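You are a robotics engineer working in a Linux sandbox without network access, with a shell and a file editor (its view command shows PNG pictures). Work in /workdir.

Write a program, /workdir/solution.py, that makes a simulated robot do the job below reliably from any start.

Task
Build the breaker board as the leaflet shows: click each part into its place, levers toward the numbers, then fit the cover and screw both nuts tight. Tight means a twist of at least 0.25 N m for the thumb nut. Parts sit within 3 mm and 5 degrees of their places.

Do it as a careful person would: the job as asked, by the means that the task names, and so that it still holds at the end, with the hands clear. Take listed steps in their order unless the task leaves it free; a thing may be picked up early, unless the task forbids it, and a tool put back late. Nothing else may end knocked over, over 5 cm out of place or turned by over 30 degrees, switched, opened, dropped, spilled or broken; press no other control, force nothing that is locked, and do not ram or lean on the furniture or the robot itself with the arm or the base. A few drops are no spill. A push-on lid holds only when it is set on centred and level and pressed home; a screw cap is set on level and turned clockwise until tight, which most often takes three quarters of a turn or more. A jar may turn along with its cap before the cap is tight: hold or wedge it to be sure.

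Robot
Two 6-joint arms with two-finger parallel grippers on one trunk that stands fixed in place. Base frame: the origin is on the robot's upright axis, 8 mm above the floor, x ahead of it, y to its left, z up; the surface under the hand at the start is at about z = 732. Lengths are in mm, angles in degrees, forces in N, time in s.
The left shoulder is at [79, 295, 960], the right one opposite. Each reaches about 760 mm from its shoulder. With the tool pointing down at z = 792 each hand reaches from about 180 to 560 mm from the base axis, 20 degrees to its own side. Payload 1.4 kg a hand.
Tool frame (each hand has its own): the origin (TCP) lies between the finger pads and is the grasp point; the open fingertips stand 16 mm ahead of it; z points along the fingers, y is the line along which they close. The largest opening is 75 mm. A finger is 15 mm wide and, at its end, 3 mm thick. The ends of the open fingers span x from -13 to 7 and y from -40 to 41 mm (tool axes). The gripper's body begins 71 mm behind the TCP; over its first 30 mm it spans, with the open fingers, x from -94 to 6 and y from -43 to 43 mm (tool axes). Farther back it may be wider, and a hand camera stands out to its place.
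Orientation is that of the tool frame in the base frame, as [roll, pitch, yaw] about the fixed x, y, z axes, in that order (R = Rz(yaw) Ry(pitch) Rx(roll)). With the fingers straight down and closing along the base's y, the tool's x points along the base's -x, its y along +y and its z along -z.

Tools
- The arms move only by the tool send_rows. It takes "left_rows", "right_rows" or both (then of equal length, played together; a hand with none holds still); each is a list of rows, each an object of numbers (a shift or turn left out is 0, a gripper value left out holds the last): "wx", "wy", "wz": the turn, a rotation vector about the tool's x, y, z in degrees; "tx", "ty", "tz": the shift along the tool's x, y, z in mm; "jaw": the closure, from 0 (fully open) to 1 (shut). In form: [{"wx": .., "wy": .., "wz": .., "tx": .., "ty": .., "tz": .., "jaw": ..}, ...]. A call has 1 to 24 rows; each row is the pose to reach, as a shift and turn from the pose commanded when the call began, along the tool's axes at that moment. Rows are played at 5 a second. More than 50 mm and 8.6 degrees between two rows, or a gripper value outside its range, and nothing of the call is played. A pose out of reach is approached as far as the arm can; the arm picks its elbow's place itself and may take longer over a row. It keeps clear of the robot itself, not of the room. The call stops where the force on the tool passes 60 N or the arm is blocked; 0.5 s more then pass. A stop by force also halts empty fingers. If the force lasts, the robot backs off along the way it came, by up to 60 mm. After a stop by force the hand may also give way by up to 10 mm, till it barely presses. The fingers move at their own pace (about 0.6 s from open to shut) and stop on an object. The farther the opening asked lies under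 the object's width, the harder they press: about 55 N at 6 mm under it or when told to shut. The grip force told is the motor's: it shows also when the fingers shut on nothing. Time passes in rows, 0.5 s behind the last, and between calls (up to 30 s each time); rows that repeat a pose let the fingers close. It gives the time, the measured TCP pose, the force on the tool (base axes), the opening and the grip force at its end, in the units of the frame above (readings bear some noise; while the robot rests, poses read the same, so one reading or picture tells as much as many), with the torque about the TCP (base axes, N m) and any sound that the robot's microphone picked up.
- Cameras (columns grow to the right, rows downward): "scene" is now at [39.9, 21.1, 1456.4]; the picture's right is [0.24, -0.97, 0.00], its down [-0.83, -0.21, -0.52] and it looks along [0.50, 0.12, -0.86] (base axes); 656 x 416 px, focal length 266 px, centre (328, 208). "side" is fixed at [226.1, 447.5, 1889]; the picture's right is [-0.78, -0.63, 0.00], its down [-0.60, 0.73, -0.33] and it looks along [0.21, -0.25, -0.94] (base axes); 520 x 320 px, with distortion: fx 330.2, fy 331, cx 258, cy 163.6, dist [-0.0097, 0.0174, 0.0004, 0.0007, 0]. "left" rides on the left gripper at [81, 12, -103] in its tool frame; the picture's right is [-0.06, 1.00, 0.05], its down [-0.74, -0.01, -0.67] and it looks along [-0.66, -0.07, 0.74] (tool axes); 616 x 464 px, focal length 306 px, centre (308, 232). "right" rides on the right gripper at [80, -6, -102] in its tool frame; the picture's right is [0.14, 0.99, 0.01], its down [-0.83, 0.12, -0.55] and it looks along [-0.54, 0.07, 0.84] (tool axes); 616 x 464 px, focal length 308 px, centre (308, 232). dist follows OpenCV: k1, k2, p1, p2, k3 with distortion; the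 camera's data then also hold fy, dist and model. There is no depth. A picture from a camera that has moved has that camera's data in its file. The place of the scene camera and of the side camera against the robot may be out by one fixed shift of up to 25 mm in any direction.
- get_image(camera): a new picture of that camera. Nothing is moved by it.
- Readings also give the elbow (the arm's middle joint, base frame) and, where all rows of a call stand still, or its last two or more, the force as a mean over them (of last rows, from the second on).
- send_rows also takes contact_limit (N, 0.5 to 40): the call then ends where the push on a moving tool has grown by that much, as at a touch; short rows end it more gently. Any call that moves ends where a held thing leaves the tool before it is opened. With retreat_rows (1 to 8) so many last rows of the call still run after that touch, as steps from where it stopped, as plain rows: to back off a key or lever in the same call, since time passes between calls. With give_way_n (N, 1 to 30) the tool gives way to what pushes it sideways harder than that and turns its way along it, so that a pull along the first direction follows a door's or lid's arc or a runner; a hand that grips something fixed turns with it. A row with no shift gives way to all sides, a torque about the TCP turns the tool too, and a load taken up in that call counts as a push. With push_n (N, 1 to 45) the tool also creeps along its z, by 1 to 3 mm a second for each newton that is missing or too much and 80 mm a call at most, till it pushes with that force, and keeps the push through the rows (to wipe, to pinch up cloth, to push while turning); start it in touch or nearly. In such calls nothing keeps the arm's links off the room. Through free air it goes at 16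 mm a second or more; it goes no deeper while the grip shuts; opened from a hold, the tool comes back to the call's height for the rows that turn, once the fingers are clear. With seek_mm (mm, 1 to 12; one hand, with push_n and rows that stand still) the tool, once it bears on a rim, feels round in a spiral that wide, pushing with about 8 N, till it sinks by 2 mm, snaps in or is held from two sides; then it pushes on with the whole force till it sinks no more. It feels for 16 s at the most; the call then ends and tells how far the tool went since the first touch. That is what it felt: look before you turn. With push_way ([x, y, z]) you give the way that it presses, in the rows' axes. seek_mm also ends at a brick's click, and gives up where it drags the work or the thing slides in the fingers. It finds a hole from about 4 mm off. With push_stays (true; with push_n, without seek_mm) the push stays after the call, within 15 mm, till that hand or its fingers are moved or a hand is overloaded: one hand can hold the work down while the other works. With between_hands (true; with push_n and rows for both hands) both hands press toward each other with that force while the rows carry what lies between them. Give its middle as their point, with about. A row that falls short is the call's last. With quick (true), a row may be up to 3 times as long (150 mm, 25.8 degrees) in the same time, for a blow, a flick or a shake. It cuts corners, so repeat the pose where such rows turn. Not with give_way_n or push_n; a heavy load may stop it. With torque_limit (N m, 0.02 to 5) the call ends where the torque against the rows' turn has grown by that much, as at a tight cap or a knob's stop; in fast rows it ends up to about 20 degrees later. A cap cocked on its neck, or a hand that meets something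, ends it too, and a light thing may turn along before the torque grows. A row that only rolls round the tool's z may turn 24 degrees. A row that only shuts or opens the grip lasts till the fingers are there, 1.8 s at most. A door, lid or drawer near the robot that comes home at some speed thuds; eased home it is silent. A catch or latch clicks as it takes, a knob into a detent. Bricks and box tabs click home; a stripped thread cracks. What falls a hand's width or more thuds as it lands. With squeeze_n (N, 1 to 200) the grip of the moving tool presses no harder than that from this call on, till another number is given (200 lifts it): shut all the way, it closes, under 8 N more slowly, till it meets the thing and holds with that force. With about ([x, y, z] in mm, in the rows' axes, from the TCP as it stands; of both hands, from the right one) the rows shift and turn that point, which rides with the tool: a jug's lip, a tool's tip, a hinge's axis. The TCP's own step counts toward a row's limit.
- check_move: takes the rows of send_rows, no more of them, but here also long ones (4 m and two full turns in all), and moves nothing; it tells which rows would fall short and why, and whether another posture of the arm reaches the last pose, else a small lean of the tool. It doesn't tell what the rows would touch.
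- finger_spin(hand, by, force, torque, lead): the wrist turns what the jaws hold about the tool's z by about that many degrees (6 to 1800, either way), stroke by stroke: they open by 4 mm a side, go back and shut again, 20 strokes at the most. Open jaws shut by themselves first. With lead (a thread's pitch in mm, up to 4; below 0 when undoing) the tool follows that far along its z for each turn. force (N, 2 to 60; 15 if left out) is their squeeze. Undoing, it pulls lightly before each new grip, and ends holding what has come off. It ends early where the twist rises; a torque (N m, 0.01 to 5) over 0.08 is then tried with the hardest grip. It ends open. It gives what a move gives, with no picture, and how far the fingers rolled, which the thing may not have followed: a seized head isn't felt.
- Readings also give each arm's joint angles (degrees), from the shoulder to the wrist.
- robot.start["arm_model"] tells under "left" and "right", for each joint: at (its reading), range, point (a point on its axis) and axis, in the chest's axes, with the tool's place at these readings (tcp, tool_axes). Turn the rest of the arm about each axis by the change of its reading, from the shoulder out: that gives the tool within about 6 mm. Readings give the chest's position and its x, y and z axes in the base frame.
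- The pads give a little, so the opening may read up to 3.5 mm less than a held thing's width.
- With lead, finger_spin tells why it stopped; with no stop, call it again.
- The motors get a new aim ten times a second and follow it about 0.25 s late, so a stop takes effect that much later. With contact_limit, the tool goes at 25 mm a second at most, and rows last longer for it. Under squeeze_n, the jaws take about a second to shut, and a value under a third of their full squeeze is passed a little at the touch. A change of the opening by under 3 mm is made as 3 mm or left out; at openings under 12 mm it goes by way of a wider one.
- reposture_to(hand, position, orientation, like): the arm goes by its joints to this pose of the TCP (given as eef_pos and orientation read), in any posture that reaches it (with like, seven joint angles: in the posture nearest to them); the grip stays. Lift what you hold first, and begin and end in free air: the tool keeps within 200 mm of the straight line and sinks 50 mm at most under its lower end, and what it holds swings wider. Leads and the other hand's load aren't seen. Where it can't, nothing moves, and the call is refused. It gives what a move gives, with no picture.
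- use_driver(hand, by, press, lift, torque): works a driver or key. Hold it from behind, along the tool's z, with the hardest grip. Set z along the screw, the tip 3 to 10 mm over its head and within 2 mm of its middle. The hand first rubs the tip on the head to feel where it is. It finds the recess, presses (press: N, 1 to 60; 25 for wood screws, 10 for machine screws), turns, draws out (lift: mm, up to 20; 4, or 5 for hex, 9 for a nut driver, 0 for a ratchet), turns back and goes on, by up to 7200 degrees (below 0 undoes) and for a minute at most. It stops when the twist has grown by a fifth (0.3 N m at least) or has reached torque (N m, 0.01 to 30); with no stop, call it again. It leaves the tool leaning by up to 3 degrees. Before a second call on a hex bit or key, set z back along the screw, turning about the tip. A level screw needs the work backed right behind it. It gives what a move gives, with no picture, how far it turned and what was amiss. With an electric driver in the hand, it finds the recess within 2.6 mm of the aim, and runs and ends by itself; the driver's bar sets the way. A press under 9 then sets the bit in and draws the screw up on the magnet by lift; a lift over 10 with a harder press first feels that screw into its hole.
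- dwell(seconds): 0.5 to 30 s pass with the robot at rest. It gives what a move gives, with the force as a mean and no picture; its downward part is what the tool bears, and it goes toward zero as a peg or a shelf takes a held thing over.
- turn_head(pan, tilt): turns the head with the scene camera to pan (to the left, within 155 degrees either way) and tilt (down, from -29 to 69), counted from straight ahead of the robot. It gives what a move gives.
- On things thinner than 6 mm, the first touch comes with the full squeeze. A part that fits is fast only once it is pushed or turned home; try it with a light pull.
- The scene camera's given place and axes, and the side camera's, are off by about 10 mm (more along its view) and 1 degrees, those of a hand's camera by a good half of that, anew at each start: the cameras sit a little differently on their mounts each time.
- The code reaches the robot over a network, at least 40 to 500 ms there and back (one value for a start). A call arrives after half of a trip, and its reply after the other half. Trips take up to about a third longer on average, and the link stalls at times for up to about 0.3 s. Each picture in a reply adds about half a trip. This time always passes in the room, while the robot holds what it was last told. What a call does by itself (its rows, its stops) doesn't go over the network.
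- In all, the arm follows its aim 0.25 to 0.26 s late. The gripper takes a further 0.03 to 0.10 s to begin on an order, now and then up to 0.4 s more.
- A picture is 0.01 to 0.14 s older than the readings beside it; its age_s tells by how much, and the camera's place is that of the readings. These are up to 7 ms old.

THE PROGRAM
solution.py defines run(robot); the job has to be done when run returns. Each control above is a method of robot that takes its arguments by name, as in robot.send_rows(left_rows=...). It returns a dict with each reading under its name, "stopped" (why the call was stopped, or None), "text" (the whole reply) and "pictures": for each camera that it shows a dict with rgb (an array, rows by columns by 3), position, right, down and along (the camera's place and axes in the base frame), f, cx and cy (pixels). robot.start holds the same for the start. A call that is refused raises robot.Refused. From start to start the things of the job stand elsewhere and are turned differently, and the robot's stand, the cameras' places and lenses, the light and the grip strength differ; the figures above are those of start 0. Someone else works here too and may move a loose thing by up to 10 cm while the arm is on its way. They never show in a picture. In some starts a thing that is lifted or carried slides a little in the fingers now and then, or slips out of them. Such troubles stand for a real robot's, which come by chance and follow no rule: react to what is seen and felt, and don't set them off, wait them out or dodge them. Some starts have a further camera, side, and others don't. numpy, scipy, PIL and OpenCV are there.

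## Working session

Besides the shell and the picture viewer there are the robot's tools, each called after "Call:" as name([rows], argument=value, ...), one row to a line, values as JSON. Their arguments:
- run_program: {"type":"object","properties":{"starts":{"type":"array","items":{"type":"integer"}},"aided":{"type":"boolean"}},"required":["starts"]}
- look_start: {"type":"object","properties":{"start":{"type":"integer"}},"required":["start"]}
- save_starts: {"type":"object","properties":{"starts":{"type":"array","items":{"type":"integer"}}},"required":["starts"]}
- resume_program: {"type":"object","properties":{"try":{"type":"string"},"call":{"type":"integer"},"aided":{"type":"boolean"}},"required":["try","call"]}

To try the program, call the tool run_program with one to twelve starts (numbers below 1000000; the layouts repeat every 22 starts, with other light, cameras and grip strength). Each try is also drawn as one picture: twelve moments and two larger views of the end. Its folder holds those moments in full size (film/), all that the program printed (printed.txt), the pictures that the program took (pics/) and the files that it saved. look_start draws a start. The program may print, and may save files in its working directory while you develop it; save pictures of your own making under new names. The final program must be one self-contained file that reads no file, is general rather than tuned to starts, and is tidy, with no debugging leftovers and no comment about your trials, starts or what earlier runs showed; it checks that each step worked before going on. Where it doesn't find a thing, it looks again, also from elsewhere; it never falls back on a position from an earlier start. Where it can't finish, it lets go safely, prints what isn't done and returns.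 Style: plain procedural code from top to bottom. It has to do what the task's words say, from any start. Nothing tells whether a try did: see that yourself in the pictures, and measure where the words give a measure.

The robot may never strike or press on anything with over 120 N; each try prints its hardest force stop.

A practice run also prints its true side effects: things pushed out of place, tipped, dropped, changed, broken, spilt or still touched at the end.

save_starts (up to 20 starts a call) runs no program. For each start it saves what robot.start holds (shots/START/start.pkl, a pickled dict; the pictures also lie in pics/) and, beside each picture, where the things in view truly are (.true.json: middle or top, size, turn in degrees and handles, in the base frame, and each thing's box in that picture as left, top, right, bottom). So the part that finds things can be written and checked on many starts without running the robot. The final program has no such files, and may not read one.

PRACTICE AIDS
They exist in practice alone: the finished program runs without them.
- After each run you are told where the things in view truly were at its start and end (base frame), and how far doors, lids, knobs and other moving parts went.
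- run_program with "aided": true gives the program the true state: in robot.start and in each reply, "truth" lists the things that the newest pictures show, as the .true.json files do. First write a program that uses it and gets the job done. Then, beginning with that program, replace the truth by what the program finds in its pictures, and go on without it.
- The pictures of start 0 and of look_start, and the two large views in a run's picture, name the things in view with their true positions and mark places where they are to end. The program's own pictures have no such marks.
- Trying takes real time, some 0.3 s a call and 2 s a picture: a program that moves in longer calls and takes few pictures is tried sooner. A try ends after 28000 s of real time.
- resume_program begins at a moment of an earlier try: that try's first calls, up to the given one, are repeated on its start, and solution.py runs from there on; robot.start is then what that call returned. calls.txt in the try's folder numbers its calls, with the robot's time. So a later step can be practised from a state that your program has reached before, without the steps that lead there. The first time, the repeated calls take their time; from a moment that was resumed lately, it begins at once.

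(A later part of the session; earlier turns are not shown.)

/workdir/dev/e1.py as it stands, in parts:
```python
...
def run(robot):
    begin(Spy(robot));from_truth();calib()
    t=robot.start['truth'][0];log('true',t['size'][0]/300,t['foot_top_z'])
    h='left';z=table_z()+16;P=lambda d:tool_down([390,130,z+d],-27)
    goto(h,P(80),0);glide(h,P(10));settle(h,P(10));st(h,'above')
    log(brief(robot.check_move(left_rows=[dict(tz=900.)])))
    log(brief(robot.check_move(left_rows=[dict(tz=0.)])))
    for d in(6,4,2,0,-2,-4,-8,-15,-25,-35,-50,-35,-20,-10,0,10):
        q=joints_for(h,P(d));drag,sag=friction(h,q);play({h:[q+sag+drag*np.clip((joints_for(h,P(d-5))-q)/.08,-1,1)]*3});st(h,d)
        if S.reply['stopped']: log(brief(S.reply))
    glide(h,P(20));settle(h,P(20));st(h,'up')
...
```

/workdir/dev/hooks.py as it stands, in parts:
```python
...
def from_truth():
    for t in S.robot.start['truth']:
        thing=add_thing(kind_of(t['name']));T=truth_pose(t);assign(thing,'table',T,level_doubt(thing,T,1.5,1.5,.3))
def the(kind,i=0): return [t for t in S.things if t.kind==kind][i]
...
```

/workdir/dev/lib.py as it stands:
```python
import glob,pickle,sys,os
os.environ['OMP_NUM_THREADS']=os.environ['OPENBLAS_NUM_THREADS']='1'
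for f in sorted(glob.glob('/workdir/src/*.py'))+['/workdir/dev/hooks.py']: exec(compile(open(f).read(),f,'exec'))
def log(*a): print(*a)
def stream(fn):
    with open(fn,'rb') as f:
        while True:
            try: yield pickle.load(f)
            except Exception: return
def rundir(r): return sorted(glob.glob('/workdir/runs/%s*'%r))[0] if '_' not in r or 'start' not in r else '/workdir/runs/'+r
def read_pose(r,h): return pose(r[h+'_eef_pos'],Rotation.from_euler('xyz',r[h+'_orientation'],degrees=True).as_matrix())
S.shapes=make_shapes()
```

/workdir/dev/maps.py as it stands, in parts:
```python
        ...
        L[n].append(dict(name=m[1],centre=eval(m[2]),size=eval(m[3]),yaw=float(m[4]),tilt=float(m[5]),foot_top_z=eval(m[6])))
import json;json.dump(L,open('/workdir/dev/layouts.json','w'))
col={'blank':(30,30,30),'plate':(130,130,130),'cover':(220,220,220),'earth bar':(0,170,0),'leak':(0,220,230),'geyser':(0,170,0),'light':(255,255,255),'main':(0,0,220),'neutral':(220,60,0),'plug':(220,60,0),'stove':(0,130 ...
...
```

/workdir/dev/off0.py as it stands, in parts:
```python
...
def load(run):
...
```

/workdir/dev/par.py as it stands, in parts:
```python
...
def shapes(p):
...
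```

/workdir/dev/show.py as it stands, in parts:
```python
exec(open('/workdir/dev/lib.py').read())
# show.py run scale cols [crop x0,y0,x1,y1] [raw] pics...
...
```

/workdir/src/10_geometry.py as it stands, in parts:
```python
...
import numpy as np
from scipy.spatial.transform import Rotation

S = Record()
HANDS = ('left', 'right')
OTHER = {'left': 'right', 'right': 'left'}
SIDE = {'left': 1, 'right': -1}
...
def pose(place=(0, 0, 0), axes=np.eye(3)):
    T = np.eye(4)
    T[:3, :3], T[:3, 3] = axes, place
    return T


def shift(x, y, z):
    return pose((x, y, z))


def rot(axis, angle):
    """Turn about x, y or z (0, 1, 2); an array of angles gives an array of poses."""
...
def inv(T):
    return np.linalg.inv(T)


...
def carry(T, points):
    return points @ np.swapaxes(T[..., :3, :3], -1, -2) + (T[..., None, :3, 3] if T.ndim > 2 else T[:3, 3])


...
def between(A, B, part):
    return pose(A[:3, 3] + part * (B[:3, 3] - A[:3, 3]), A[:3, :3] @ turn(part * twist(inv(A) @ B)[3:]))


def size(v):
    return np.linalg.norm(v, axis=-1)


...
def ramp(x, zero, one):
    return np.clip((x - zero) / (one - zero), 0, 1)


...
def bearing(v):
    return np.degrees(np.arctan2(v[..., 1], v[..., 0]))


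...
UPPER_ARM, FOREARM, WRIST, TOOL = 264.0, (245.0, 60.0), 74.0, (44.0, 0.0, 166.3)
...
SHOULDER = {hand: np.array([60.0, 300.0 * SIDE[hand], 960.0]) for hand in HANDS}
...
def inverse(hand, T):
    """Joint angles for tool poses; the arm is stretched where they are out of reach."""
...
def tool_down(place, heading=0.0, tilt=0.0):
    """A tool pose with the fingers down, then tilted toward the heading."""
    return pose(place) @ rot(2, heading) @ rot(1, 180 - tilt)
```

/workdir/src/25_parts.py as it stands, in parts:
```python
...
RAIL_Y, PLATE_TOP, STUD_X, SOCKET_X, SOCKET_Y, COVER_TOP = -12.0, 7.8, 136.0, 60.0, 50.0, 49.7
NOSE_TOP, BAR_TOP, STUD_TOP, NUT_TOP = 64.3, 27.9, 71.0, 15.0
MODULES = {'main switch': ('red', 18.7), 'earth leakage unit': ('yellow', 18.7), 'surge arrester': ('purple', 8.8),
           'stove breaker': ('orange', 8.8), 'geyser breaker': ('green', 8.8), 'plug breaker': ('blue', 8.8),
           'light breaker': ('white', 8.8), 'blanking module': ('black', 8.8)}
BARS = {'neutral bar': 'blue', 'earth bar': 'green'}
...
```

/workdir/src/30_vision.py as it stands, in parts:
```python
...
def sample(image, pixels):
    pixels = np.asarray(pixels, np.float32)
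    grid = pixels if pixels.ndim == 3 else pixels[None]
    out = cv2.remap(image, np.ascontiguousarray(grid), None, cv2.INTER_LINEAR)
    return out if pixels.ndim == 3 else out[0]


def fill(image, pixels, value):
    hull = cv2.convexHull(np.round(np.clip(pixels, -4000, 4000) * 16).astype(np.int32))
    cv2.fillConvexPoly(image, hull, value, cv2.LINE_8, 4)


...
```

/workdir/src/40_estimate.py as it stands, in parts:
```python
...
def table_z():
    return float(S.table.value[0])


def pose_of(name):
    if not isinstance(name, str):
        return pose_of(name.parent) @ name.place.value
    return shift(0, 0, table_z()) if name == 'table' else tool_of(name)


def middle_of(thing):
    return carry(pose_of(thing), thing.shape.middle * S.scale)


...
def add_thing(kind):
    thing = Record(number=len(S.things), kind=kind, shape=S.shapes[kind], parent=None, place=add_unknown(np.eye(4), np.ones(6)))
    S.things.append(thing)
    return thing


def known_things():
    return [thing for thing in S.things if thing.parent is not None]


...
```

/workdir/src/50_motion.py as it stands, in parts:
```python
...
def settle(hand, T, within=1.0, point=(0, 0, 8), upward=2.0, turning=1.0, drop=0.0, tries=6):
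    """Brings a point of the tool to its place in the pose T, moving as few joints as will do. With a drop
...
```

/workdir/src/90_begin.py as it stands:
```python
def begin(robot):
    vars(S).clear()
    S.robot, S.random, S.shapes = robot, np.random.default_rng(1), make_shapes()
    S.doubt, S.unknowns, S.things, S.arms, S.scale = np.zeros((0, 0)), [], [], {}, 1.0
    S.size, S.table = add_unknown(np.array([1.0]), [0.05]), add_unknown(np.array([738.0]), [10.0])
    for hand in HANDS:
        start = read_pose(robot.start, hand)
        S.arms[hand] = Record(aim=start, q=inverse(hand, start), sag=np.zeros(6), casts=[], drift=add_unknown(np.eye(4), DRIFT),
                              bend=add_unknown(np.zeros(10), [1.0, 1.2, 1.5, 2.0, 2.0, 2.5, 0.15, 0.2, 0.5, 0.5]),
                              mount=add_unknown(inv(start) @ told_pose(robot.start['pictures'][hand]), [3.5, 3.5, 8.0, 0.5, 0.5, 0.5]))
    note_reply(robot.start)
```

```bash
cd /workdir
cat > src/60_planning.py <<'E'
# ---------------------------------------------------------------- choosing grips and places

WORK_LOW, WORK_HIGH = np.array([-80, -35, -50, -78, -68, -110]), np.array([80, 100, 76, 80, 68, 110])
CARRY_HEIGHT, CELL, GRID = 100.0, 4.0, (450, 300)
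REGRIP_COST = 7.0


def gripper_balls(hand, gaps):
    """Middles (one set for each opening) and radii of balls that fill a gripper, its wrist and its camera."""
    balls = []
    for z, back, thick in ((14.5, -8, 3), (9, -13, 4.2), (3, -18, 5.2), (-4, -24, 6.5), (-12, -31, 8.2),
                           (-21, -40, 12), (-32, -56, 16.5), (-46, -90, 21)):
        for x in np.linspace(back + thick / 2, 7 - thick / 2, 2 + int((7 - back - thick) / max(thick, 11))):
            balls += [(x, k * thick / 2, z, thick / 2, k) for k in (-1, 1)]
    balls += [(x, y, -71, 21, 0) for x in (-78, -55, -33, -10) for y in (-29, 0, 29)]
    balls += [(-44, 0, -110, 34, 0), (-44, 0, -165, 52, 0)]
    balls.append((*carry(S.arms[hand].mount.value, np.array([0, 0, -11.0])), 21, 0))
    balls = np.array(balls)
    return balls[:, :3] + np.multiply.outer(np.asarray(gaps) / 2, balls[:, 4:] * [0, 1, 0]), balls[:, 3]


def blocks_of(shape, T):
    thick = (shape.high - shape.low).min(1) > 2
    return [(inv(T @ pose((low + high) / 2)), (high - low) / 2)
            for low, high in zip(shape.low[thick] * S.scale, shape.high[thick] * S.scale)]


def obstacles(*without):
    return [block for thing in known_things() if thing.parent not in HANDS and not any(thing is other for other in without)
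            for block in blocks_of(thing.shape, pose_of(thing))]


def clearance(middles, radii, blocks):
    """How far each set of balls stays from the blocks."""
    least = np.full(len(middles), 99.0)
    for back, half in blocks:
        near = size(carry(back, middles[:, 0])) < size(half) + 240
        out = np.abs(carry(back, middles[near])) - half
        least[near] = np.minimum(least[near], (size(np.maximum(out, 0)) - radii).min(1))
    return least


def tightness(room):
    return np.where(room > 1, 16 * np.exp(-np.maximum(room, 0) / 4), np.inf)


def opening_for(width):
    return np.minimum(width + 20, 75)


def grip_families(kind):
    """Where a thing can be pinched: the point, the turn that lays y along the closing line, width, cost and use."""
    across_x, across_y, across_z = rot(2, 90), np.eye(4), rot(0, 90)
    if kind in MODULES:
        w = MODULES[kind][1]
        return ([((0, 0, 56), across_y, 45, 0, 'fit')]
                + [((x, 0, 58.5), across_y, 45, 0.5, 'fit') for x in (0, 0.4 * w, -0.4 * w)]
                + [((0, y, z), across_x, 2 * w, cost, 'move') for y, z, cost in ((0, 42, 0), (0, 56, 1), (-28, 35, 2), (28, 35, 2))]
                + [((x, y, 22), across_z, 44, 2, 'move') for x in (0.4 * w, -0.4 * w) for y in (-35, 35)])
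    if kind in BARS:
        return ([((x, 0, 18), across_y, 11.4, abs(x) / 6, 'fit') for x in (0, -7, 7)]
                + [((x, y, 14), across_z, BAR_TOP, abs(x) / 25, 'pass') for x in (0, -23, 23) for y in (-4, 4)])
    if kind == 'nut':
        return [((0, 0, z), rot(2, angle), 22.9, 0, 'fit') for angle in range(0, 180, 15) for z in (10, 11.5)]
    if kind == 'cover':
        return ([((0, 36.8, 61.5), across_y, 12.7, 0, 'fit')]
                + [((x, 36.8, 61.5), across_y, 12.7, 0, 'move') for x in (-32, 32)]
                + [((x, RAIL_Y, 45), across_x, 29, 1, 'move') for x in (-135.5, 135.5)]
                + [((x, -55.3, 45), across_y, 39.4, 1 + abs(x) / 100, 'move') for x in (-85, -45, 0, 45, 85)])
    return [((x, RAIL_Y, 44), rot(2, angle), 11, 0, 'move') for x in (-STUD_X, STUD_X) for angle in range(0, 180, 15)]


def grips_of(thing):
    """All grips on a kind of thing, as tool poses in its frame."""
    if thing.kind not in S.grips:
        rows = [(pose(np.multiply(point, S.scale)) @ across @ rot(2, flip) @ rot(1, angle) @ shift(0, 0, -8),
                 width * S.scale, cost, use) for point, across, width, cost, use in grip_families(thing.kind)
                for flip in (0, 180) for angle in np.arange(0, 360, 7.5)]
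        tools, widths, costs, uses = (np.array(column) for column in zip(*rows))
        middles, radii = gripper_balls('left', opening_for(widths))
        room = clearance(carry(tools, middles), radii, blocks_of(thing.shape, np.eye(4)))
        keep = room > 0.5
        S.grips[thing.kind] = Record(tools=tools[keep], widths=widths[keep], uses=uses[keep],
                                     costs=(costs + 3 * ramp(room, 4, 0))[keep])
    return S.grips[thing.kind]


def posture_cost(hand, tools):
    q = inverse(hand, tools)
    margin = np.minimum(q - WORK_LOW, WORK_HIGH - q)
    cost = ramp(margin, 18, 0) ** 2 @ [2, 2, 2, 1, 2, 1.5] + 6 * ramp(q[..., 2], 15, -50) ** 2
    wrist, camera = (tools[..., :3, 3] + tools[..., :3, :3] @ point for point in (-np.array(TOOL), np.array([88, 0, -112])))
    clear = (size((wrist - SHOULDER[hand])[..., :2]) > 170) & (size((camera - SHOULDER[hand])[..., :2]) > 130)
    return np.where((margin.min(-1) > 0) & clear & (wrist[..., 0] > 150) & (camera[..., 0] > 130), cost, np.inf)


def reach_cost(hand, tools):
    """The cost of the postures at tool poses and above them."""
    return posture_cost(hand, tools) + 0.2 * posture_cost(hand, shift(0, 0, 90) @ tools)


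def table_cost(hand, tools, widths):
    middles, radii = gripper_balls(hand, opening_for(widths))
    room = (middles * tools[:, None, 2, :3]).sum(2) + tools[:, 2, 3:] - radii - table_z()
    tips, rest = room[:, radii < 3].min(1), room[:, radii > 5].min(1)
    upright = (tips > -0.5) & (np.abs(tools[:, 2, 1]) < 0.6) & (tools[:, 2, 2] < -0.3)
    return np.where(upright, 2 * ramp(tips, 2, -1) + 0.5 * tightness(rest) + 2 * (1 + tools[:, 2, 2]), np.inf)


def crowding_cost(hand, tools, widths, blocks):
    middles, radii = gripper_balls(hand, opening_for(widths))
    return tightness(clearance(carry(tools, middles), radii, blocks))


def grip_costs(thing, T, blocks, before=0.0):
    """For both hands, the cost of each grip on the thing at the pose T, added to a cost before."""
    grips = grips_of(thing)
    tools, costs = T @ grips.tools, np.zeros((2, len(grips.costs))) + grips.costs / 2 + before
    for hand, cost in zip(HANDS, costs):
        cost += reach_cost(hand, tools)
        live = np.isfinite(cost)
        cost[live] += table_cost(hand, tools[live], grips.widths[live])
        live = np.isfinite(cost)
        cost[live] += crowding_cost(hand, tools[live], grips.widths[live], blocks)
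    return costs


def resting_poses(kind):
    """The ways a thing can lie on the table, with its middle over the origin; upright comes first."""
    turns = [np.eye(4)]
    if kind in MODULES:
        turns += [rot(1, 90), rot(1, -90), rot(0, 90), rot(0, -90)] + [rot(1, 180)] * (kind == 'blanking module')
    if kind in BARS:
        turns += [rot(0, 90), rot(0, -90)]
    shape = S.shapes[kind]
    return [shift(0, 0, np.ptp(carry(T, shape.box)[:, 2]) * S.scale / 2) @ T @ pose(-shape.middle * S.scale) for T in turns]


def cells(points):
    return points[..., :2] / CELL + [0, GRID[0] / 2]


def outline(thing, T=None):
    return carry(pose_of(thing) if T is None else T, thing.shape.box * S.scale)


def room_map(*without):
    """The distance from each cell of the table to the nearest thing or kept lane."""
    free = 1 - S.lane
    for thing in known_things():
        if thing.parent not in HANDS and not any(thing is other for other in without):
            fill(free, cells(outline(thing)), 0)
    return cv2.distanceTransform(free, cv2.DIST_L2, 5) * CELL


def learn_ground():
    """The table is known to lie between the things that stand on it."""
    inside = np.zeros(GRID, np.uint8)
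    fill(inside, cells(np.concatenate([outline(thing) for thing in known_things()])), 1)
    S.ground = CELL * (cv2.distanceTransform(inside, cv2.DIST_L2, 5) - cv2.distanceTransform(1 - inside, cv2.DIST_L2, 5))


def footprint(thing, rest):
    """Points in the thing's frame that cover the table under it in a resting pose."""
    half = outline(thing, rest).max(0)
    xs, ys = (np.linspace(-reach, reach, 2 + int(reach / 12)) for reach in half[:2])
    return carry(inv(rest), np.array([(x, y, 0) for x in xs for y in ys]))


def free_spots(thing):
    """For each resting pose: poses on free table, and their costs."""
    room, groups = room_map(thing), []
    rows, columns = np.nonzero((room > 20) & (S.ground > 4) & (np.arange(GRID[1]) * CELL < 620))
    for rest in resting_poses(thing.kind)[:3] if len(rows) else ():
        chosen = S.random.integers(0, len(rows), 6000)
        spots = rot(2, S.random.uniform(-180, 180, len(chosen)))
        spots[:, :3, 3] = np.c_[columns[chosen] * CELL, (rows[chosen] - GRID[0] / 2) * CELL, np.full(len(chosen), table_z())]
        under = cells(carry(spots @ rest, footprint(thing, rest)))
        inside = sample(S.ground, under)
        costs = (tightness((sample(room, under).min(1) - 8) / 2.5) + size(spots[:, :2, 3] - middle_of(thing)[:2]) / 400
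                 + np.where(inside.min(1) > -0.3 * size(thing.shape.box[0] - thing.shape.middle) - 8,
                            3 * ramp(inside.min(1), 5, -25), np.inf))
        keep = np.flatnonzero(np.isfinite(costs))[:1500]
        groups.append((shift(0, 0, table_z()) @ rest, spots[keep] @ rest, costs[keep]))
    return groups


def rough_costs(thing, costs, rest, spots):
    """The least cost of any of the rated grips at each spot, other things left aside."""
    grips, least = grips_of(thing), np.full(len(spots), np.inf)
    for hand, cost in zip(HANDS, costs):
        cost = cost + table_cost(hand, rest @ grips.tools, grips.widths)
        for i in np.argsort(cost)[:16]:
            if np.isfinite(cost[i]):
                least = np.minimum(least, cost[i] + reach_cost(hand, spots @ grips.tools[i]))
    return least


def slide_path(thing, start, end):
    """Poses along which a thing is drawn over the table: it turns only once it is well on its way."""
    middle = pose(thing.shape.middle * S.scale)
    return [pose(between(start @ middle, end @ middle, part)[:3, 3], between(start, end, part ** 2)[:3, :3]) @ inv(middle)
            for part in np.linspace(0, 1, 13)[1:]]


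def slide_costs(thing, spot, picks, blocks, room):
    path = np.array(slide_path(thing, pose_of(thing), spot))
    touching = (sample(room, cells(carry(path, footprint(thing, resting_poses(thing.kind)[0])))) < 5).any(1)
    costs = grip_costs(thing, spot, blocks, picks) + 12 * touching.sum()
    for T in path[2:-1:3]:
        costs = np.maximum(costs, grip_costs(thing, T, blocks, np.where(np.isfinite(costs), picks, np.inf)))
    return costs


def as_plan(costs, spot=None, extra=0.0):
    side, grip = np.unravel_index(costs.argmin(), costs.shape)
    return Record(hand=HANDS[side], grip=grip, spot=spot, cost=costs.min() + extra)


def plan_move(thing, goal, direct=True):
    """The next grip, and the spot to set the thing down at unless the grip serves the goal at once."""
    blocks = obstacles(thing)
    picks = grip_costs(thing, pose_of(thing), blocks, thing.tried)
    best = as_plan(picks + goal, extra=0 if direct else np.inf)
    if best.cost < picks.min() + goal.min() + REGRIP_COST or np.isinf(picks.min()):
        return best
    groups, room = free_spots(thing), room_map(thing)
    if not groups:
        return best
    spots, costs = (np.concatenate([group[k] for group in groups]) for k in (1, 2))
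    there = np.concatenate([rough_costs(thing, picks, *group[:2]) for group in groups])
    for _ in range(3):
        onward = costs + REGRIP_COST + np.concatenate([rough_costs(thing, goal, *group[:2]) for group in groups])
        for i in np.argsort(there + onward)[:120]:
            if there[i] + onward[i] < best.cost - 1.5:
                move = (slide_costs(thing, spots[i], picks, blocks, room) if thing.kind == 'cover'
                        else grip_costs(thing, spots[i], blocks, picks))
                plan = as_plan(move, spots[i], costs[i] + REGRIP_COST + grip_costs(thing, spots[i], blocks, goal).min())
                best = min(best, plan, key=lambda option: option.cost)
        if best.cost < picks.min() + onward.min() + REGRIP_COST + 6 or np.isinf(onward.min(initial=np.inf)):
            break
        varied = np.argsort(onward + S.random.uniform(0, 12, len(onward)))[:30]
        goal = np.min([grip_costs(thing, spots[i], blocks, onward[i]) for i in varied], 0)
    return best


def fit_costs(thing, seats):
    """The cost of each grip for putting the thing into the best of these poses."""
    grips = grips_of(thing)
    lean = np.degrees(np.arccos(np.clip(-grips.tools[:, 2, 2], -1, 1)))
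    costs = np.where((grips.uses == 'fit') & (lean < (1 if thing.kind == 'nut' else 40)), (lean / 25) ** 4, np.inf)
    blocks = obstacles(thing, *([S.plate] if S.lane.any() else []))
    return np.min([grip_costs(thing, seat, [] if S.lane.any() else blocks, costs) for seat in seats], 0)


def passing_pairs(thing):
    """Grips to give and to take a thing by, and how near the two grippers come for each pair."""
    grips = grips_of(thing)
    if not hasattr(grips, 'pairs'):
        giving = np.flatnonzero((grips.uses == 'pass') & (grips.tools[:, 1, 2] * grips.tools[:, 1, 3] < -5))
        taking = np.flatnonzero((grips.uses == 'fit') & (grips.tools[:, 2, 2] < -0.85))
        middles, radii = gripper_balls('left', opening_for(grips.widths) + 6)
        balls = carry(grips.tools, middles)
        room = np.array([[(cdist(balls[a], balls[b]) - radii - radii[:, None]).min() for b in taking] for a in giving])
        grips.pairs = giving, taking, tightness(room)
    return grips.pairs


def plan_passing(thing, giver, held, takes):
    """The best of the rated grips for the other hand, the thing's pose at the meeting, and the cost."""
    best = (np.inf, None, None)
    meetings = np.tile(np.eye(4), (len(S.turns), 1, 1))
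    meetings[:, :3, :3], meetings[:, :3, 3] = S.turns, (370, 0, table_z() + 175)
    giving = posture_cost(giver, meetings @ held) + 0.3 * posture_cost(giver, meetings @ held @ shift(0, 0, -50))
    meetings, giving = meetings[np.isfinite(giving)], giving[np.isfinite(giving)]
    for i in np.argsort(takes)[:6]:
        tools = meetings @ grips_of(thing).tools[i]
        costs = takes[i] + giving + posture_cost(OTHER[giver], tools) + 0.3 * posture_cost(OTHER[giver], tools @ shift(0, 0, -60))
        for hand, T in ((giver, meetings @ held), (OTHER[giver], tools)):
            wrist = -T[:, :3, :3] @ np.array(TOOL)
            costs += 8 * ramp(wrist[:, 1] * SIDE[hand], 120, 60) + 8 * ramp(wrist[:, 2], 70, -10)
            costs[(wrist[:, 1] * SIDE[hand] < 50) | (wrist[:, 2] < -10)] = np.inf
        if costs.min(initial=np.inf) < best[0]:
            best = (costs.min(), i, meetings[costs.argmin()])
    return best


def goal_costs(thing, seats):
    """As fit_costs, but a bar may also get there by way of the other hand."""
    costs = fit_costs(thing, seats)
    if thing.kind in BARS:
        giving, taking, near = passing_pairs(thing)
        costs[:, giving] = (near + costs[::-1, None, taking]).min(2) + 4
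    return costs
E
sed -i 's/^from scipy.spatial.transform import Rotation/from scipy.spatial.distance import cdist\nfrom scipy.spatial.transform import Rotation/' src/10_geometry.py
python3 - <<'E'
s=open('/workdir/src/90_begin.py').read()
s=s.replace("    S.size, S.table =","    S.grips, S.lane, S.turns = {}, np.zeros(GRID, np.uint8), Rotation.from_quat(S.random.normal(size=(8000, 4))).as_matrix()\n    S.size, S.table =")
open('/workdir/src/90_begin.py','w').write(s)
s=open('/workdir/src/40_estimate.py').read()
s=s.replace("shape=S.shapes[kind], parent=None, place=","shape=S.shapes[kind], parent=None, tried=0.0,\n                   place=")
open('/workdir/src/40_estimate.py','w').write(s)
E
cat >> src/60_planning.py <<'E'


def lane_of(drag):
    """The cells that the plate and the low parts of the grippers sweep."""
    lane = np.zeros(GRID, np.uint8)
    for T in [pose_of(S.plate)] + drag.path:
        fill(lane, cells(outline(S.plate, T)), 1)
        for hand, grip in drag.grips.items():
            middles, radii = gripper_balls(hand, 30.0)
            middles = carry(T @ grips_of(S.plate).tools[grip], middles)
            fill(lane, cells(middles[middles[:, 2] - radii < table_z() + 84]), 1)
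    return cv2.dilate(lane, cv2.getStructuringElement(cv2.MORPH_ELLIPSE, (7, 7)))


def things_in(lane):
    def crosses(thing):
        own = np.zeros(GRID, np.uint8)
        fill(own, cells(outline(thing)), 1)
        return (own & lane).any()
    return [thing for thing in known_things() if thing.parent == 'table' and thing is not S.plate and crosses(thing)]


def work_cost(T):
    """How awkward the plate's far ends are for the hands when it has the pose T."""
    along = T[:3, 0] * np.sign(T[1, 0])
    ends = [(hand, T[:3, 3] - 105 * S.scale * SIDE[hand] * along + [0, 0, 72], bearing(-SIDE[hand] * along)) for hand in HANDS]
    return sum(min(posture_cost(hand, tool_down(place, heading, 22)), 12) for hand, place, heading in ends)


def plan_drag():
    """Where both hands are to draw the plate by its studs, so that each of them reaches all of its slots."""
    start, grips, drags = pose_of(S.plate), grips_of(S.plate), []
    sides = np.sign(grips.tools[:, 0, 3] * start[1, 0]) * [[1], [-1]]
    picks = grip_costs(S.plate, start, [], np.where(sides > 0, 0, np.inf))
    picks += np.minimum(grip_costs(S.plate, start, obstacles(S.plate)), 20)
    for x in (330, 355, 380, 405, 430):
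        for y in (-50, -25, 0, 25, 50):
            for heading in (-10, 0, 10):
                end = shift(x, y, table_z()) @ rot(2, heading + 90 * np.sign(start[1, 0]))
                costs = grip_costs(S.plate, end, [], picks)
                drag = Record(path=slide_path(S.plate, start, end), grips=dict(zip(HANDS, costs.argmin(1))))
                drag.lane = lane_of(drag)
                crossed = things_in(drag.lane)
                drag.cost = (0.3 * costs.min(1).sum() + 2.5 * work_cost(end) + abs(heading) / 20
                             + 30 * ramp(sample(S.ground, cells(end[None, :3, 3]))[0], 60, 15)
                             + sum(12 if thing.kind == 'cover' else 2 for thing in crossed))
                drags.append(drag)
    return min(drags, key=lambda drag: drag.cost)
E
cat > src/80_job.py <<'E'
# ---------------------------------------------------------------- the job

STEPS = (('neutral bar', -SOCKET_X), ('earth bar', SOCKET_X), ('main switch', -100), ('earth leakage unit', -60),
         ('surge arrester', -30), ('stove breaker', -10), ('geyser breaker', 10), ('plug breaker', 30), ('plug breaker', 50),
         ('light breaker', 70), ('light breaker', 90), ('blanking module', 110), ('cover', 0), ('nut', -STUD_X), ('nut', STUD_X))


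def seats_of(kind, x):
    """The poses on the plate that count as the place of a kind of part."""
    y, z = {'cover': (0, PLATE_TOP), 'nut': (RAIL_Y, PLATE_TOP + COVER_TOP)}.get(kind, (SOCKET_Y if kind in BARS else RAIL_Y, PLATE_TOP))
    step = 30 if kind == 'nut' else 180 if kind in BARS or kind == 'blanking module' else 360
    return [pose(np.multiply((x, y, z), S.scale)) @ rot(2, angle) for angle in range(0, 360, step)]
E
cat > dev/plan.py <<'E'
exec(open('/workdir/dev/lib.py').read())
import json
L=json.load(open('/workdir/dev/layouts.json'))
def setup(n):
    d=pickle.load(open(f'/workdir/shots/{n}/start.pkl','rb'));d['truth']=L[str(n)];begin(Record(start=d))
    p=[t for t in d['truth'] if 'plate' in t['name']][0];S.scale=p['size'][0]/300;S.size.value[:]=S.scale;S.table.value[:]=p['foot_top_z'][0]
    from_truth();S.plate=the('plate');learn_ground()
def put(t,T): t.place.value=inv(pose_of('table'))@T
def tilt(t,p): return int(round(np.degrees(np.arccos(np.clip(-(pose_of(t)@grips_of(t).tools[p.grip])[2,2],-1,1)))))
def snap():
    im=np.full(GRID+(3,),60,np.uint8);im[S.ground>0]=(110,140,170);im[S.lane>0]//=2
    for t in S.things:
        c=dict(red=(0,0,220),yellow=(0,220,230),purple=(200,0,150),orange=(0,130,255),green=(0,170,0),blue=(220,60,0),white=(255,255,255),black=(0,0,0),plate=(130,130,130),cover=(220,220,220),nut=(0,200,255))[MODULES[t.kind][0] if t.kind in MODULES else BARS.get(t.kind,t.kind)]
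        fill(im,cells(outline(t)),c)
    return im.transpose(1,0,2)[::-1,::-1][60:270,40:410]
if __name__=='__main__':
  ims=[]
  for n in map(int,sys.argv[2:]):
    setup(n);t0=time.time();drag=plan_drag();S.lane=drag.lane;end=drag.path[-1];out=['%d: plate %s %.0f c%.0f w%.1f %s |'%(n,end[:2,3],bearing(end[:3,0]),drag.cost,work_cost(end),[tilt(S.plate,Record(grip=g)) for g in drag.grips.values()])]
    def say(t,p): out.append('%s%s%s%d:%.0f'%(t.kind[:3]+t.kind[6:7],'>' if p.spot is not None else '!',p.hand[0],tilt(t,p),p.cost))
    for _ in range(10):
        ts=[t for t in things_in(S.lane) if t.kind!='cover']
        if not ts: break
        t=min(ts,key=lambda t:grip_costs(t,pose_of(t),obstacles(t)).min())
        p=plan_move(t,goal_costs(t,[end@s for k,x in STEPS if k==t.kind for s in seats_of(k,x)]),False);say(t,p)
        if np.isinf(p.cost): break
        put(t,p.spot)
    put(S.plate,end);ims.append(snap());S.lane=S.lane*0;out.append('|');done=set()
    for k,x in STEPS:
        seats=[end@s for s in seats_of(k,x)]
        t=min([t for t in S.things if t.kind==k and t.number not in done],key=lambda t:min((grip_costs(t,pose_of(t),obstacles(t))+goal_costs(t,seats)).min(),30+grip_costs(t,pose_of(t),obstacles(t)).min()))
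        for _ in range(4):
            p=plan_move(t,goal_costs(t,seats))
            if p.spot is not None or p.cost>9: say(t,p)
            if p.spot is None: break
            put(t,p.spot)
        if k in BARS and grips_of(t).uses[p.grip]=='pass':
            giving,taking,near=passing_pairs(t);c=fit_costs(t,seats)[HANDS.index(OTHER[p.hand])];takes=np.full(len(c),np.inf);takes[taking]=c[taking]+near[list(giving).index(p.grip)]
            out.append('(pass %.0f)'%plan_passing(t,p.hand,grips_of(t).tools[p.grip],takes)[0])
        put(t,seats[0]);done.add(t.number)
    print(' '.join(out),'%.0fs'%(time.time()-t0),flush=True)
  ims+=[ims[0]*0]*(-len(ims)%4);cv2.imwrite(sys.argv[1],np.vstack([np.hstack(ims[i:i+4]) for i in range(0,len(ims),4)]))
E
python3 dev/plan.py v/a.png 0 1 2 3 4 5 6 7 8 9 10 > /tmp/o1 2>&1 & python3 dev/plan.py v/b.png 11 12 13 14 15 16 17 18 19 20 21 > /tmp/o2 2>&1; wait; cat /tmp/o1 /tmp/o2
```

```text
0: plate [355.  50.] -80 c22 w4.3 [52, 52] | nut>l15:8 plur>l38:12 neul>l15:24 | neul!l8:14 (pass 9) earb!r15:15 (pass 17) maiw>l30:12 earl>r45:12 gey >r60:17 ligb>r60:18 blan>l0:20 blan>l45:12 cov>l52:19 nut!l180:inf 7s
1: plate [355.   0.] -90 c26 w2.7 [30, 45] | sura>l0:8 nut>l8:10 earb>r0:21 | neul!l15:13 (pass 7) earb!r0:14 (pass 15) maiw>l8:22 maiw>l45:11 earl>r30:35 earl>l45:13 stob>r52:14 gey >l8:9 plur!r7:11 ligb>r30:10 blan>l0:23 blan>l45:14 cov>l0:18 9s
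2: plate [355.   0.] -90 c20 w3.4 [38, 45] | nut>l0:8 earb>l0:15 blan>l8:25 neul>r15:21 nut>l38:13 | neul!r15:11 (pass 12) (pass 11) maiw>l0:17 maiw>l45:9 earl>r30:17 gey >r38:11 plur>r52:11 ligb>r52:14 blan>l30:15 cov>l52:32 cov!l8:9 nut>l7:30 nut>l15:31 nut!r0:15 10s
3: plate [330.  50.] -80 c13 w2.9 [15, 52] | nut>l0:8 neul>r38:19 | (pass 15) earb!r0:9 (pass 8) maiw>r15:24 maiw>l45:12 earl>l38:14 plur>r30:11 plur>r38:11 ligb>r38:11 blan>l0:22 blan>l38:12 cov>l15:14 nut!r0:13 7s
4: plate [380.   0.] -90 c20 w4.4 [15, 52] | nut>l15:9 neul>r22:22 gey >r30:14 earb>l0:24 | neul!r15:14 (pass 14) earb!l0:10 (pass 18) maiw>r45:32 maiw>l38:14 earl>l38:12 sura>r52:16 stob>r30:16 plur>r38:11 blan>l38:15 cov>l38:21 cov!l23:10 7s
5: plate [330.   0.] -100 c13 w1.8 [45, 38] | neul>r0:15 earb>r15:26 maiw>l45:13 | (pass 12) earb!r15:12 (pass 12) earl>l15:19 earl>l45:11 sura>r30:13 stob>r30:13 gey >l38:11 blan>l45:13 cov>l60:29 cov!l23:9 nut!l180:inf 7s
6: plate [355.   0.] -90 c17 w2.6 [52, 38] | stob>l15:10 nut>l8:11 nut>r8:9 earb>r0:25 | neul!r0:10 (pass 13) earb!r8:15 (pass 14) maiw>r8:24 maiw>r30:12 earl>l45:17 plur>r52:12 plur>r52:13 ligb>r45:11 blan>l0:23 blan>l45:14 cov>l45:26 cov!l23:11 9s
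7: plate [330.   0.] -90 c9 w1.7 [30, 30] | blan>r23:23 neul>r0:17 | neul!r0:9 (pass 16) earb!l0:9 (pass 13) maiw>l0:18 maiw>l45:10 earl>r30:12 gey >r0:10 plur>r30:11 blan>r38:14 cov>l45:26 cov!l8:9 nut>r0:21 nut!l0:10 nut>l38:22 8s
8: plate [330.  25.] -90 c17 w2.1 [38, 30] | nut>r0:7 neul>l0:23 earb>r0:20 nut>l23:10 ligb>r23:15 | neul!l15:14 (pass 8) earb!r15:11 (pass 12) maiw>l30:23 earl!l172:inf ligb>r52:13 blan>l38:13 cov>l38:19 7s
9: plate [355. -25.] -100 c17 w3.8 [45, 30] | nut>r0:8 neul>r22:20 earb>l8:14 | neul!r22:10 (pass inf) (pass 16) maiw>l45:9 earl>r45:11 sura>r52:13 stob>r38:10 plur>r45:11 blan>l45:31 blan>r45:13 cov>l60:34 cov!r30:9 nut>r0:25 nut>r0:25 nut>r0:25 nut>r0:25 nut!l180:inf 11s
10: plate [380. -25.] 80 c22 w4.8 [52, 45] | nut>l15:9 neul>r0:21 nut>r23:9 | neul!r8:11 (pass 11) earb!l90:inf maiw>l45:28 maiw>r45:12 earl>r30:14 gey >r52:14 plur>r52:13 blan>l15:25 blan>l38:12 cov>l45:22 cov!l23:9 8s
11: plate [405.   0.] -100 c26 w6.4 [30, 52] | nut>l8:8 earl>r45:14 neul>r0:23 earb>r15:34 | neul!r0:13 (pass 16) earb!r8:20 (pass 19) maiw>l30:13 stob>r38:15 plur!r38:11 ligb>r52:14 blan>l8:26 blan>l38:16 cov>l45:24 cov!l23:13 nut!r0:10 7s
12: plate [355.   0.] -90 c20 w3.5 [23, 45] | nut>l23:9 nut>r23:10 neul>l0:22 earb>l0:20 plur>r45:12 | neul!l0:14 (pass 8) (pass 10) maiw>l8:20 maiw>l45:9 earl>r0:23 earl>r45:11 sura>r45:24 gey >r38:11 blan>l15:23 blan>l45:13 8s
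13: plate [355.  50.] -80 c17 w3.8 [38, 45] | neul>l0:22 earb>r0:22 nut>l38:12 | neul!l8:16 (pass 10) earb!r8:13 (pass 15) maiw>l30:14 earl>r38:16 sura!l105:inf stob>r38:12 plur>r38:11 ligb>r52:12 ligb>r52:12 blan>l0:22 blan>l45:13 cov>l38:18 nut!r0:10 7s
14: plate [330.   0.] -90 c11 w1.7 [23, 38] | stob>l8:9 nut>l0:8 earb>r0:20 | (pass 13) earb!r15:12 (pass 8) maiw>l8:22 maiw>l38:12 earl>r45:11 sura>r23:11 ligb>r45:12 blan>l38:14 cov>l38:19 cov!l8:9 7s
15: plate [330.   0.] -90 c13 w1.7 [38, 38] | nut>r0:7 ligb>l8:9 nut>l15:9 neul>r0:17 | (pass 16) earb!r8:12 (pass 13) maiw!l172:inf earl>l38:11 plur>r0:9 plur>r23:10 blan>l45:14 cov!l45:inf 6s
16: plate [380.   0.] -80 c28 w4.6 [38, 52] | nut>r0:11 stob>l15:11 blan>l8:26 nut>l23:9 ligb>r38:15 earb>l30:23 neul>l22:33 | neul!l15:15 (pass 8) earb!l38:12 (pass inf) maiw>r45:13 earl>l45:12 plur>r45:14 blan>l38:16 cov>l52:24 cov!l23:12 8s
17: plate [355.   0.] -90 c11 w2.6 [38, 30] | nut>r8:8 maiw>r0:27 | neul!l8:13 (pass 14) earb!r15:26 (pass 24) maiw>r30:25 earl>l38:14 gey >r0:10 ligb>r45:11 blan>l38:30 blan>l38:15 cov>l23:18 cov!l15:9 nut>l45:24 nut!l180:inf 9s
18: plate [355. -25.] -100 c21 w3.9 [45, 30] | earb>r0:22 nut>r8:9 nut>l23:10 neul>r15:20 blan>l30:28 | neul!r22:10 (pass 4) earb!r0:14 (pass 17) maiw>r8:21 maiw>r45:12 earl>l38:13 plur>r30:10 ligb>l38:13 ligb>r45:11 blan!l30:9 cov>l52:26 cov!l30:9 8s
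19: plate [355.   0.] -90 c15 w3.3 [38, 30] | earb>l15:17 blan>r23:32 neul>l0:21 | neul!l0:13 (pass 14) (pass 10) maiw>l30:12 earl>r38:26 earl>l45:11 sura>l30:10 gey >r45:13 ligb>r15:9 ligb>r38:11 blan>r15:19 blan>r38:11 cov>l52:19 nut!l180:inf 9s
20: plate [355. -25.] -100 c18 w3.6 [52, 30] | nut>l30:11 neul>r0:22 earb>l22:19 | (pass 16) earb!l38:9 (pass inf) maiw>l0:30 maiw>l45:15 earl>r52:36 earl>r45:16 sura>r8:10 gey >r15:9 ligb>r38:10 blan>l30:18 cov>l52:29 cov!l30:10 nut>l0:48 nut>l0:41 nut!l180:inf 17s
21: plate [355.  50.] -80 c22 w3.7 [30, 52] | nut>r8:8 blan>l38:14 earb>l0:19 neul>r15:20 sura>r45:17 | (pass 13) earb!l8:12 (pass 13) maiw>l0:23 maiw>l38:12 earl>r45:14 gey >r23:11 plur>l30:11 ligb>l23:11 ligb>r52:13 cov>l45:32 cov>l15:19 nut>l38:23 nut>l45:23 12s
```

```bash
cd /workdir && ls src dev && wc -l src/*.py dev/*.py
```

```text
dev:
P.json
armerr.py
base0.py
build.py
dims.py
e1.py
e2.py
e3.py
fing.py
hooks.py
layouts.json
lib.py
maps.py
mont.py
off0.py
par.py
plan.py
show.py

src:
10_geometry.py
20_shapes.py
25_parts.py
30_vision.py
40_estimate.py
50_motion.py
60_planning.py
80_job.py
90_begin.py
  163 src/10_geometry.py
   76 src/20_shapes.py
   85 src/25_parts.py
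  232 src/30_vision.py
  245 src/40_estimate.py
  144 src/50_motion.py
  342 src/60_planning.py
   12 src/80_job.py
   14 src/90_begin.py
   40 dev/armerr.py
   82 dev/base0.py
    6 dev/build.py
   39 dev/dims.py
   44 dev/e1.py
   45 dev/e2.py
   20 dev/e3.py
   34 dev/fing.py
   50 dev/hooks.py
   12 dev/lib.py
   27 dev/maps.py
   15 dev/mont.py
   35 dev/off0.py
   33 dev/par.py
   42 dev/plan.py
   19 dev/show.py
 1856 total
```

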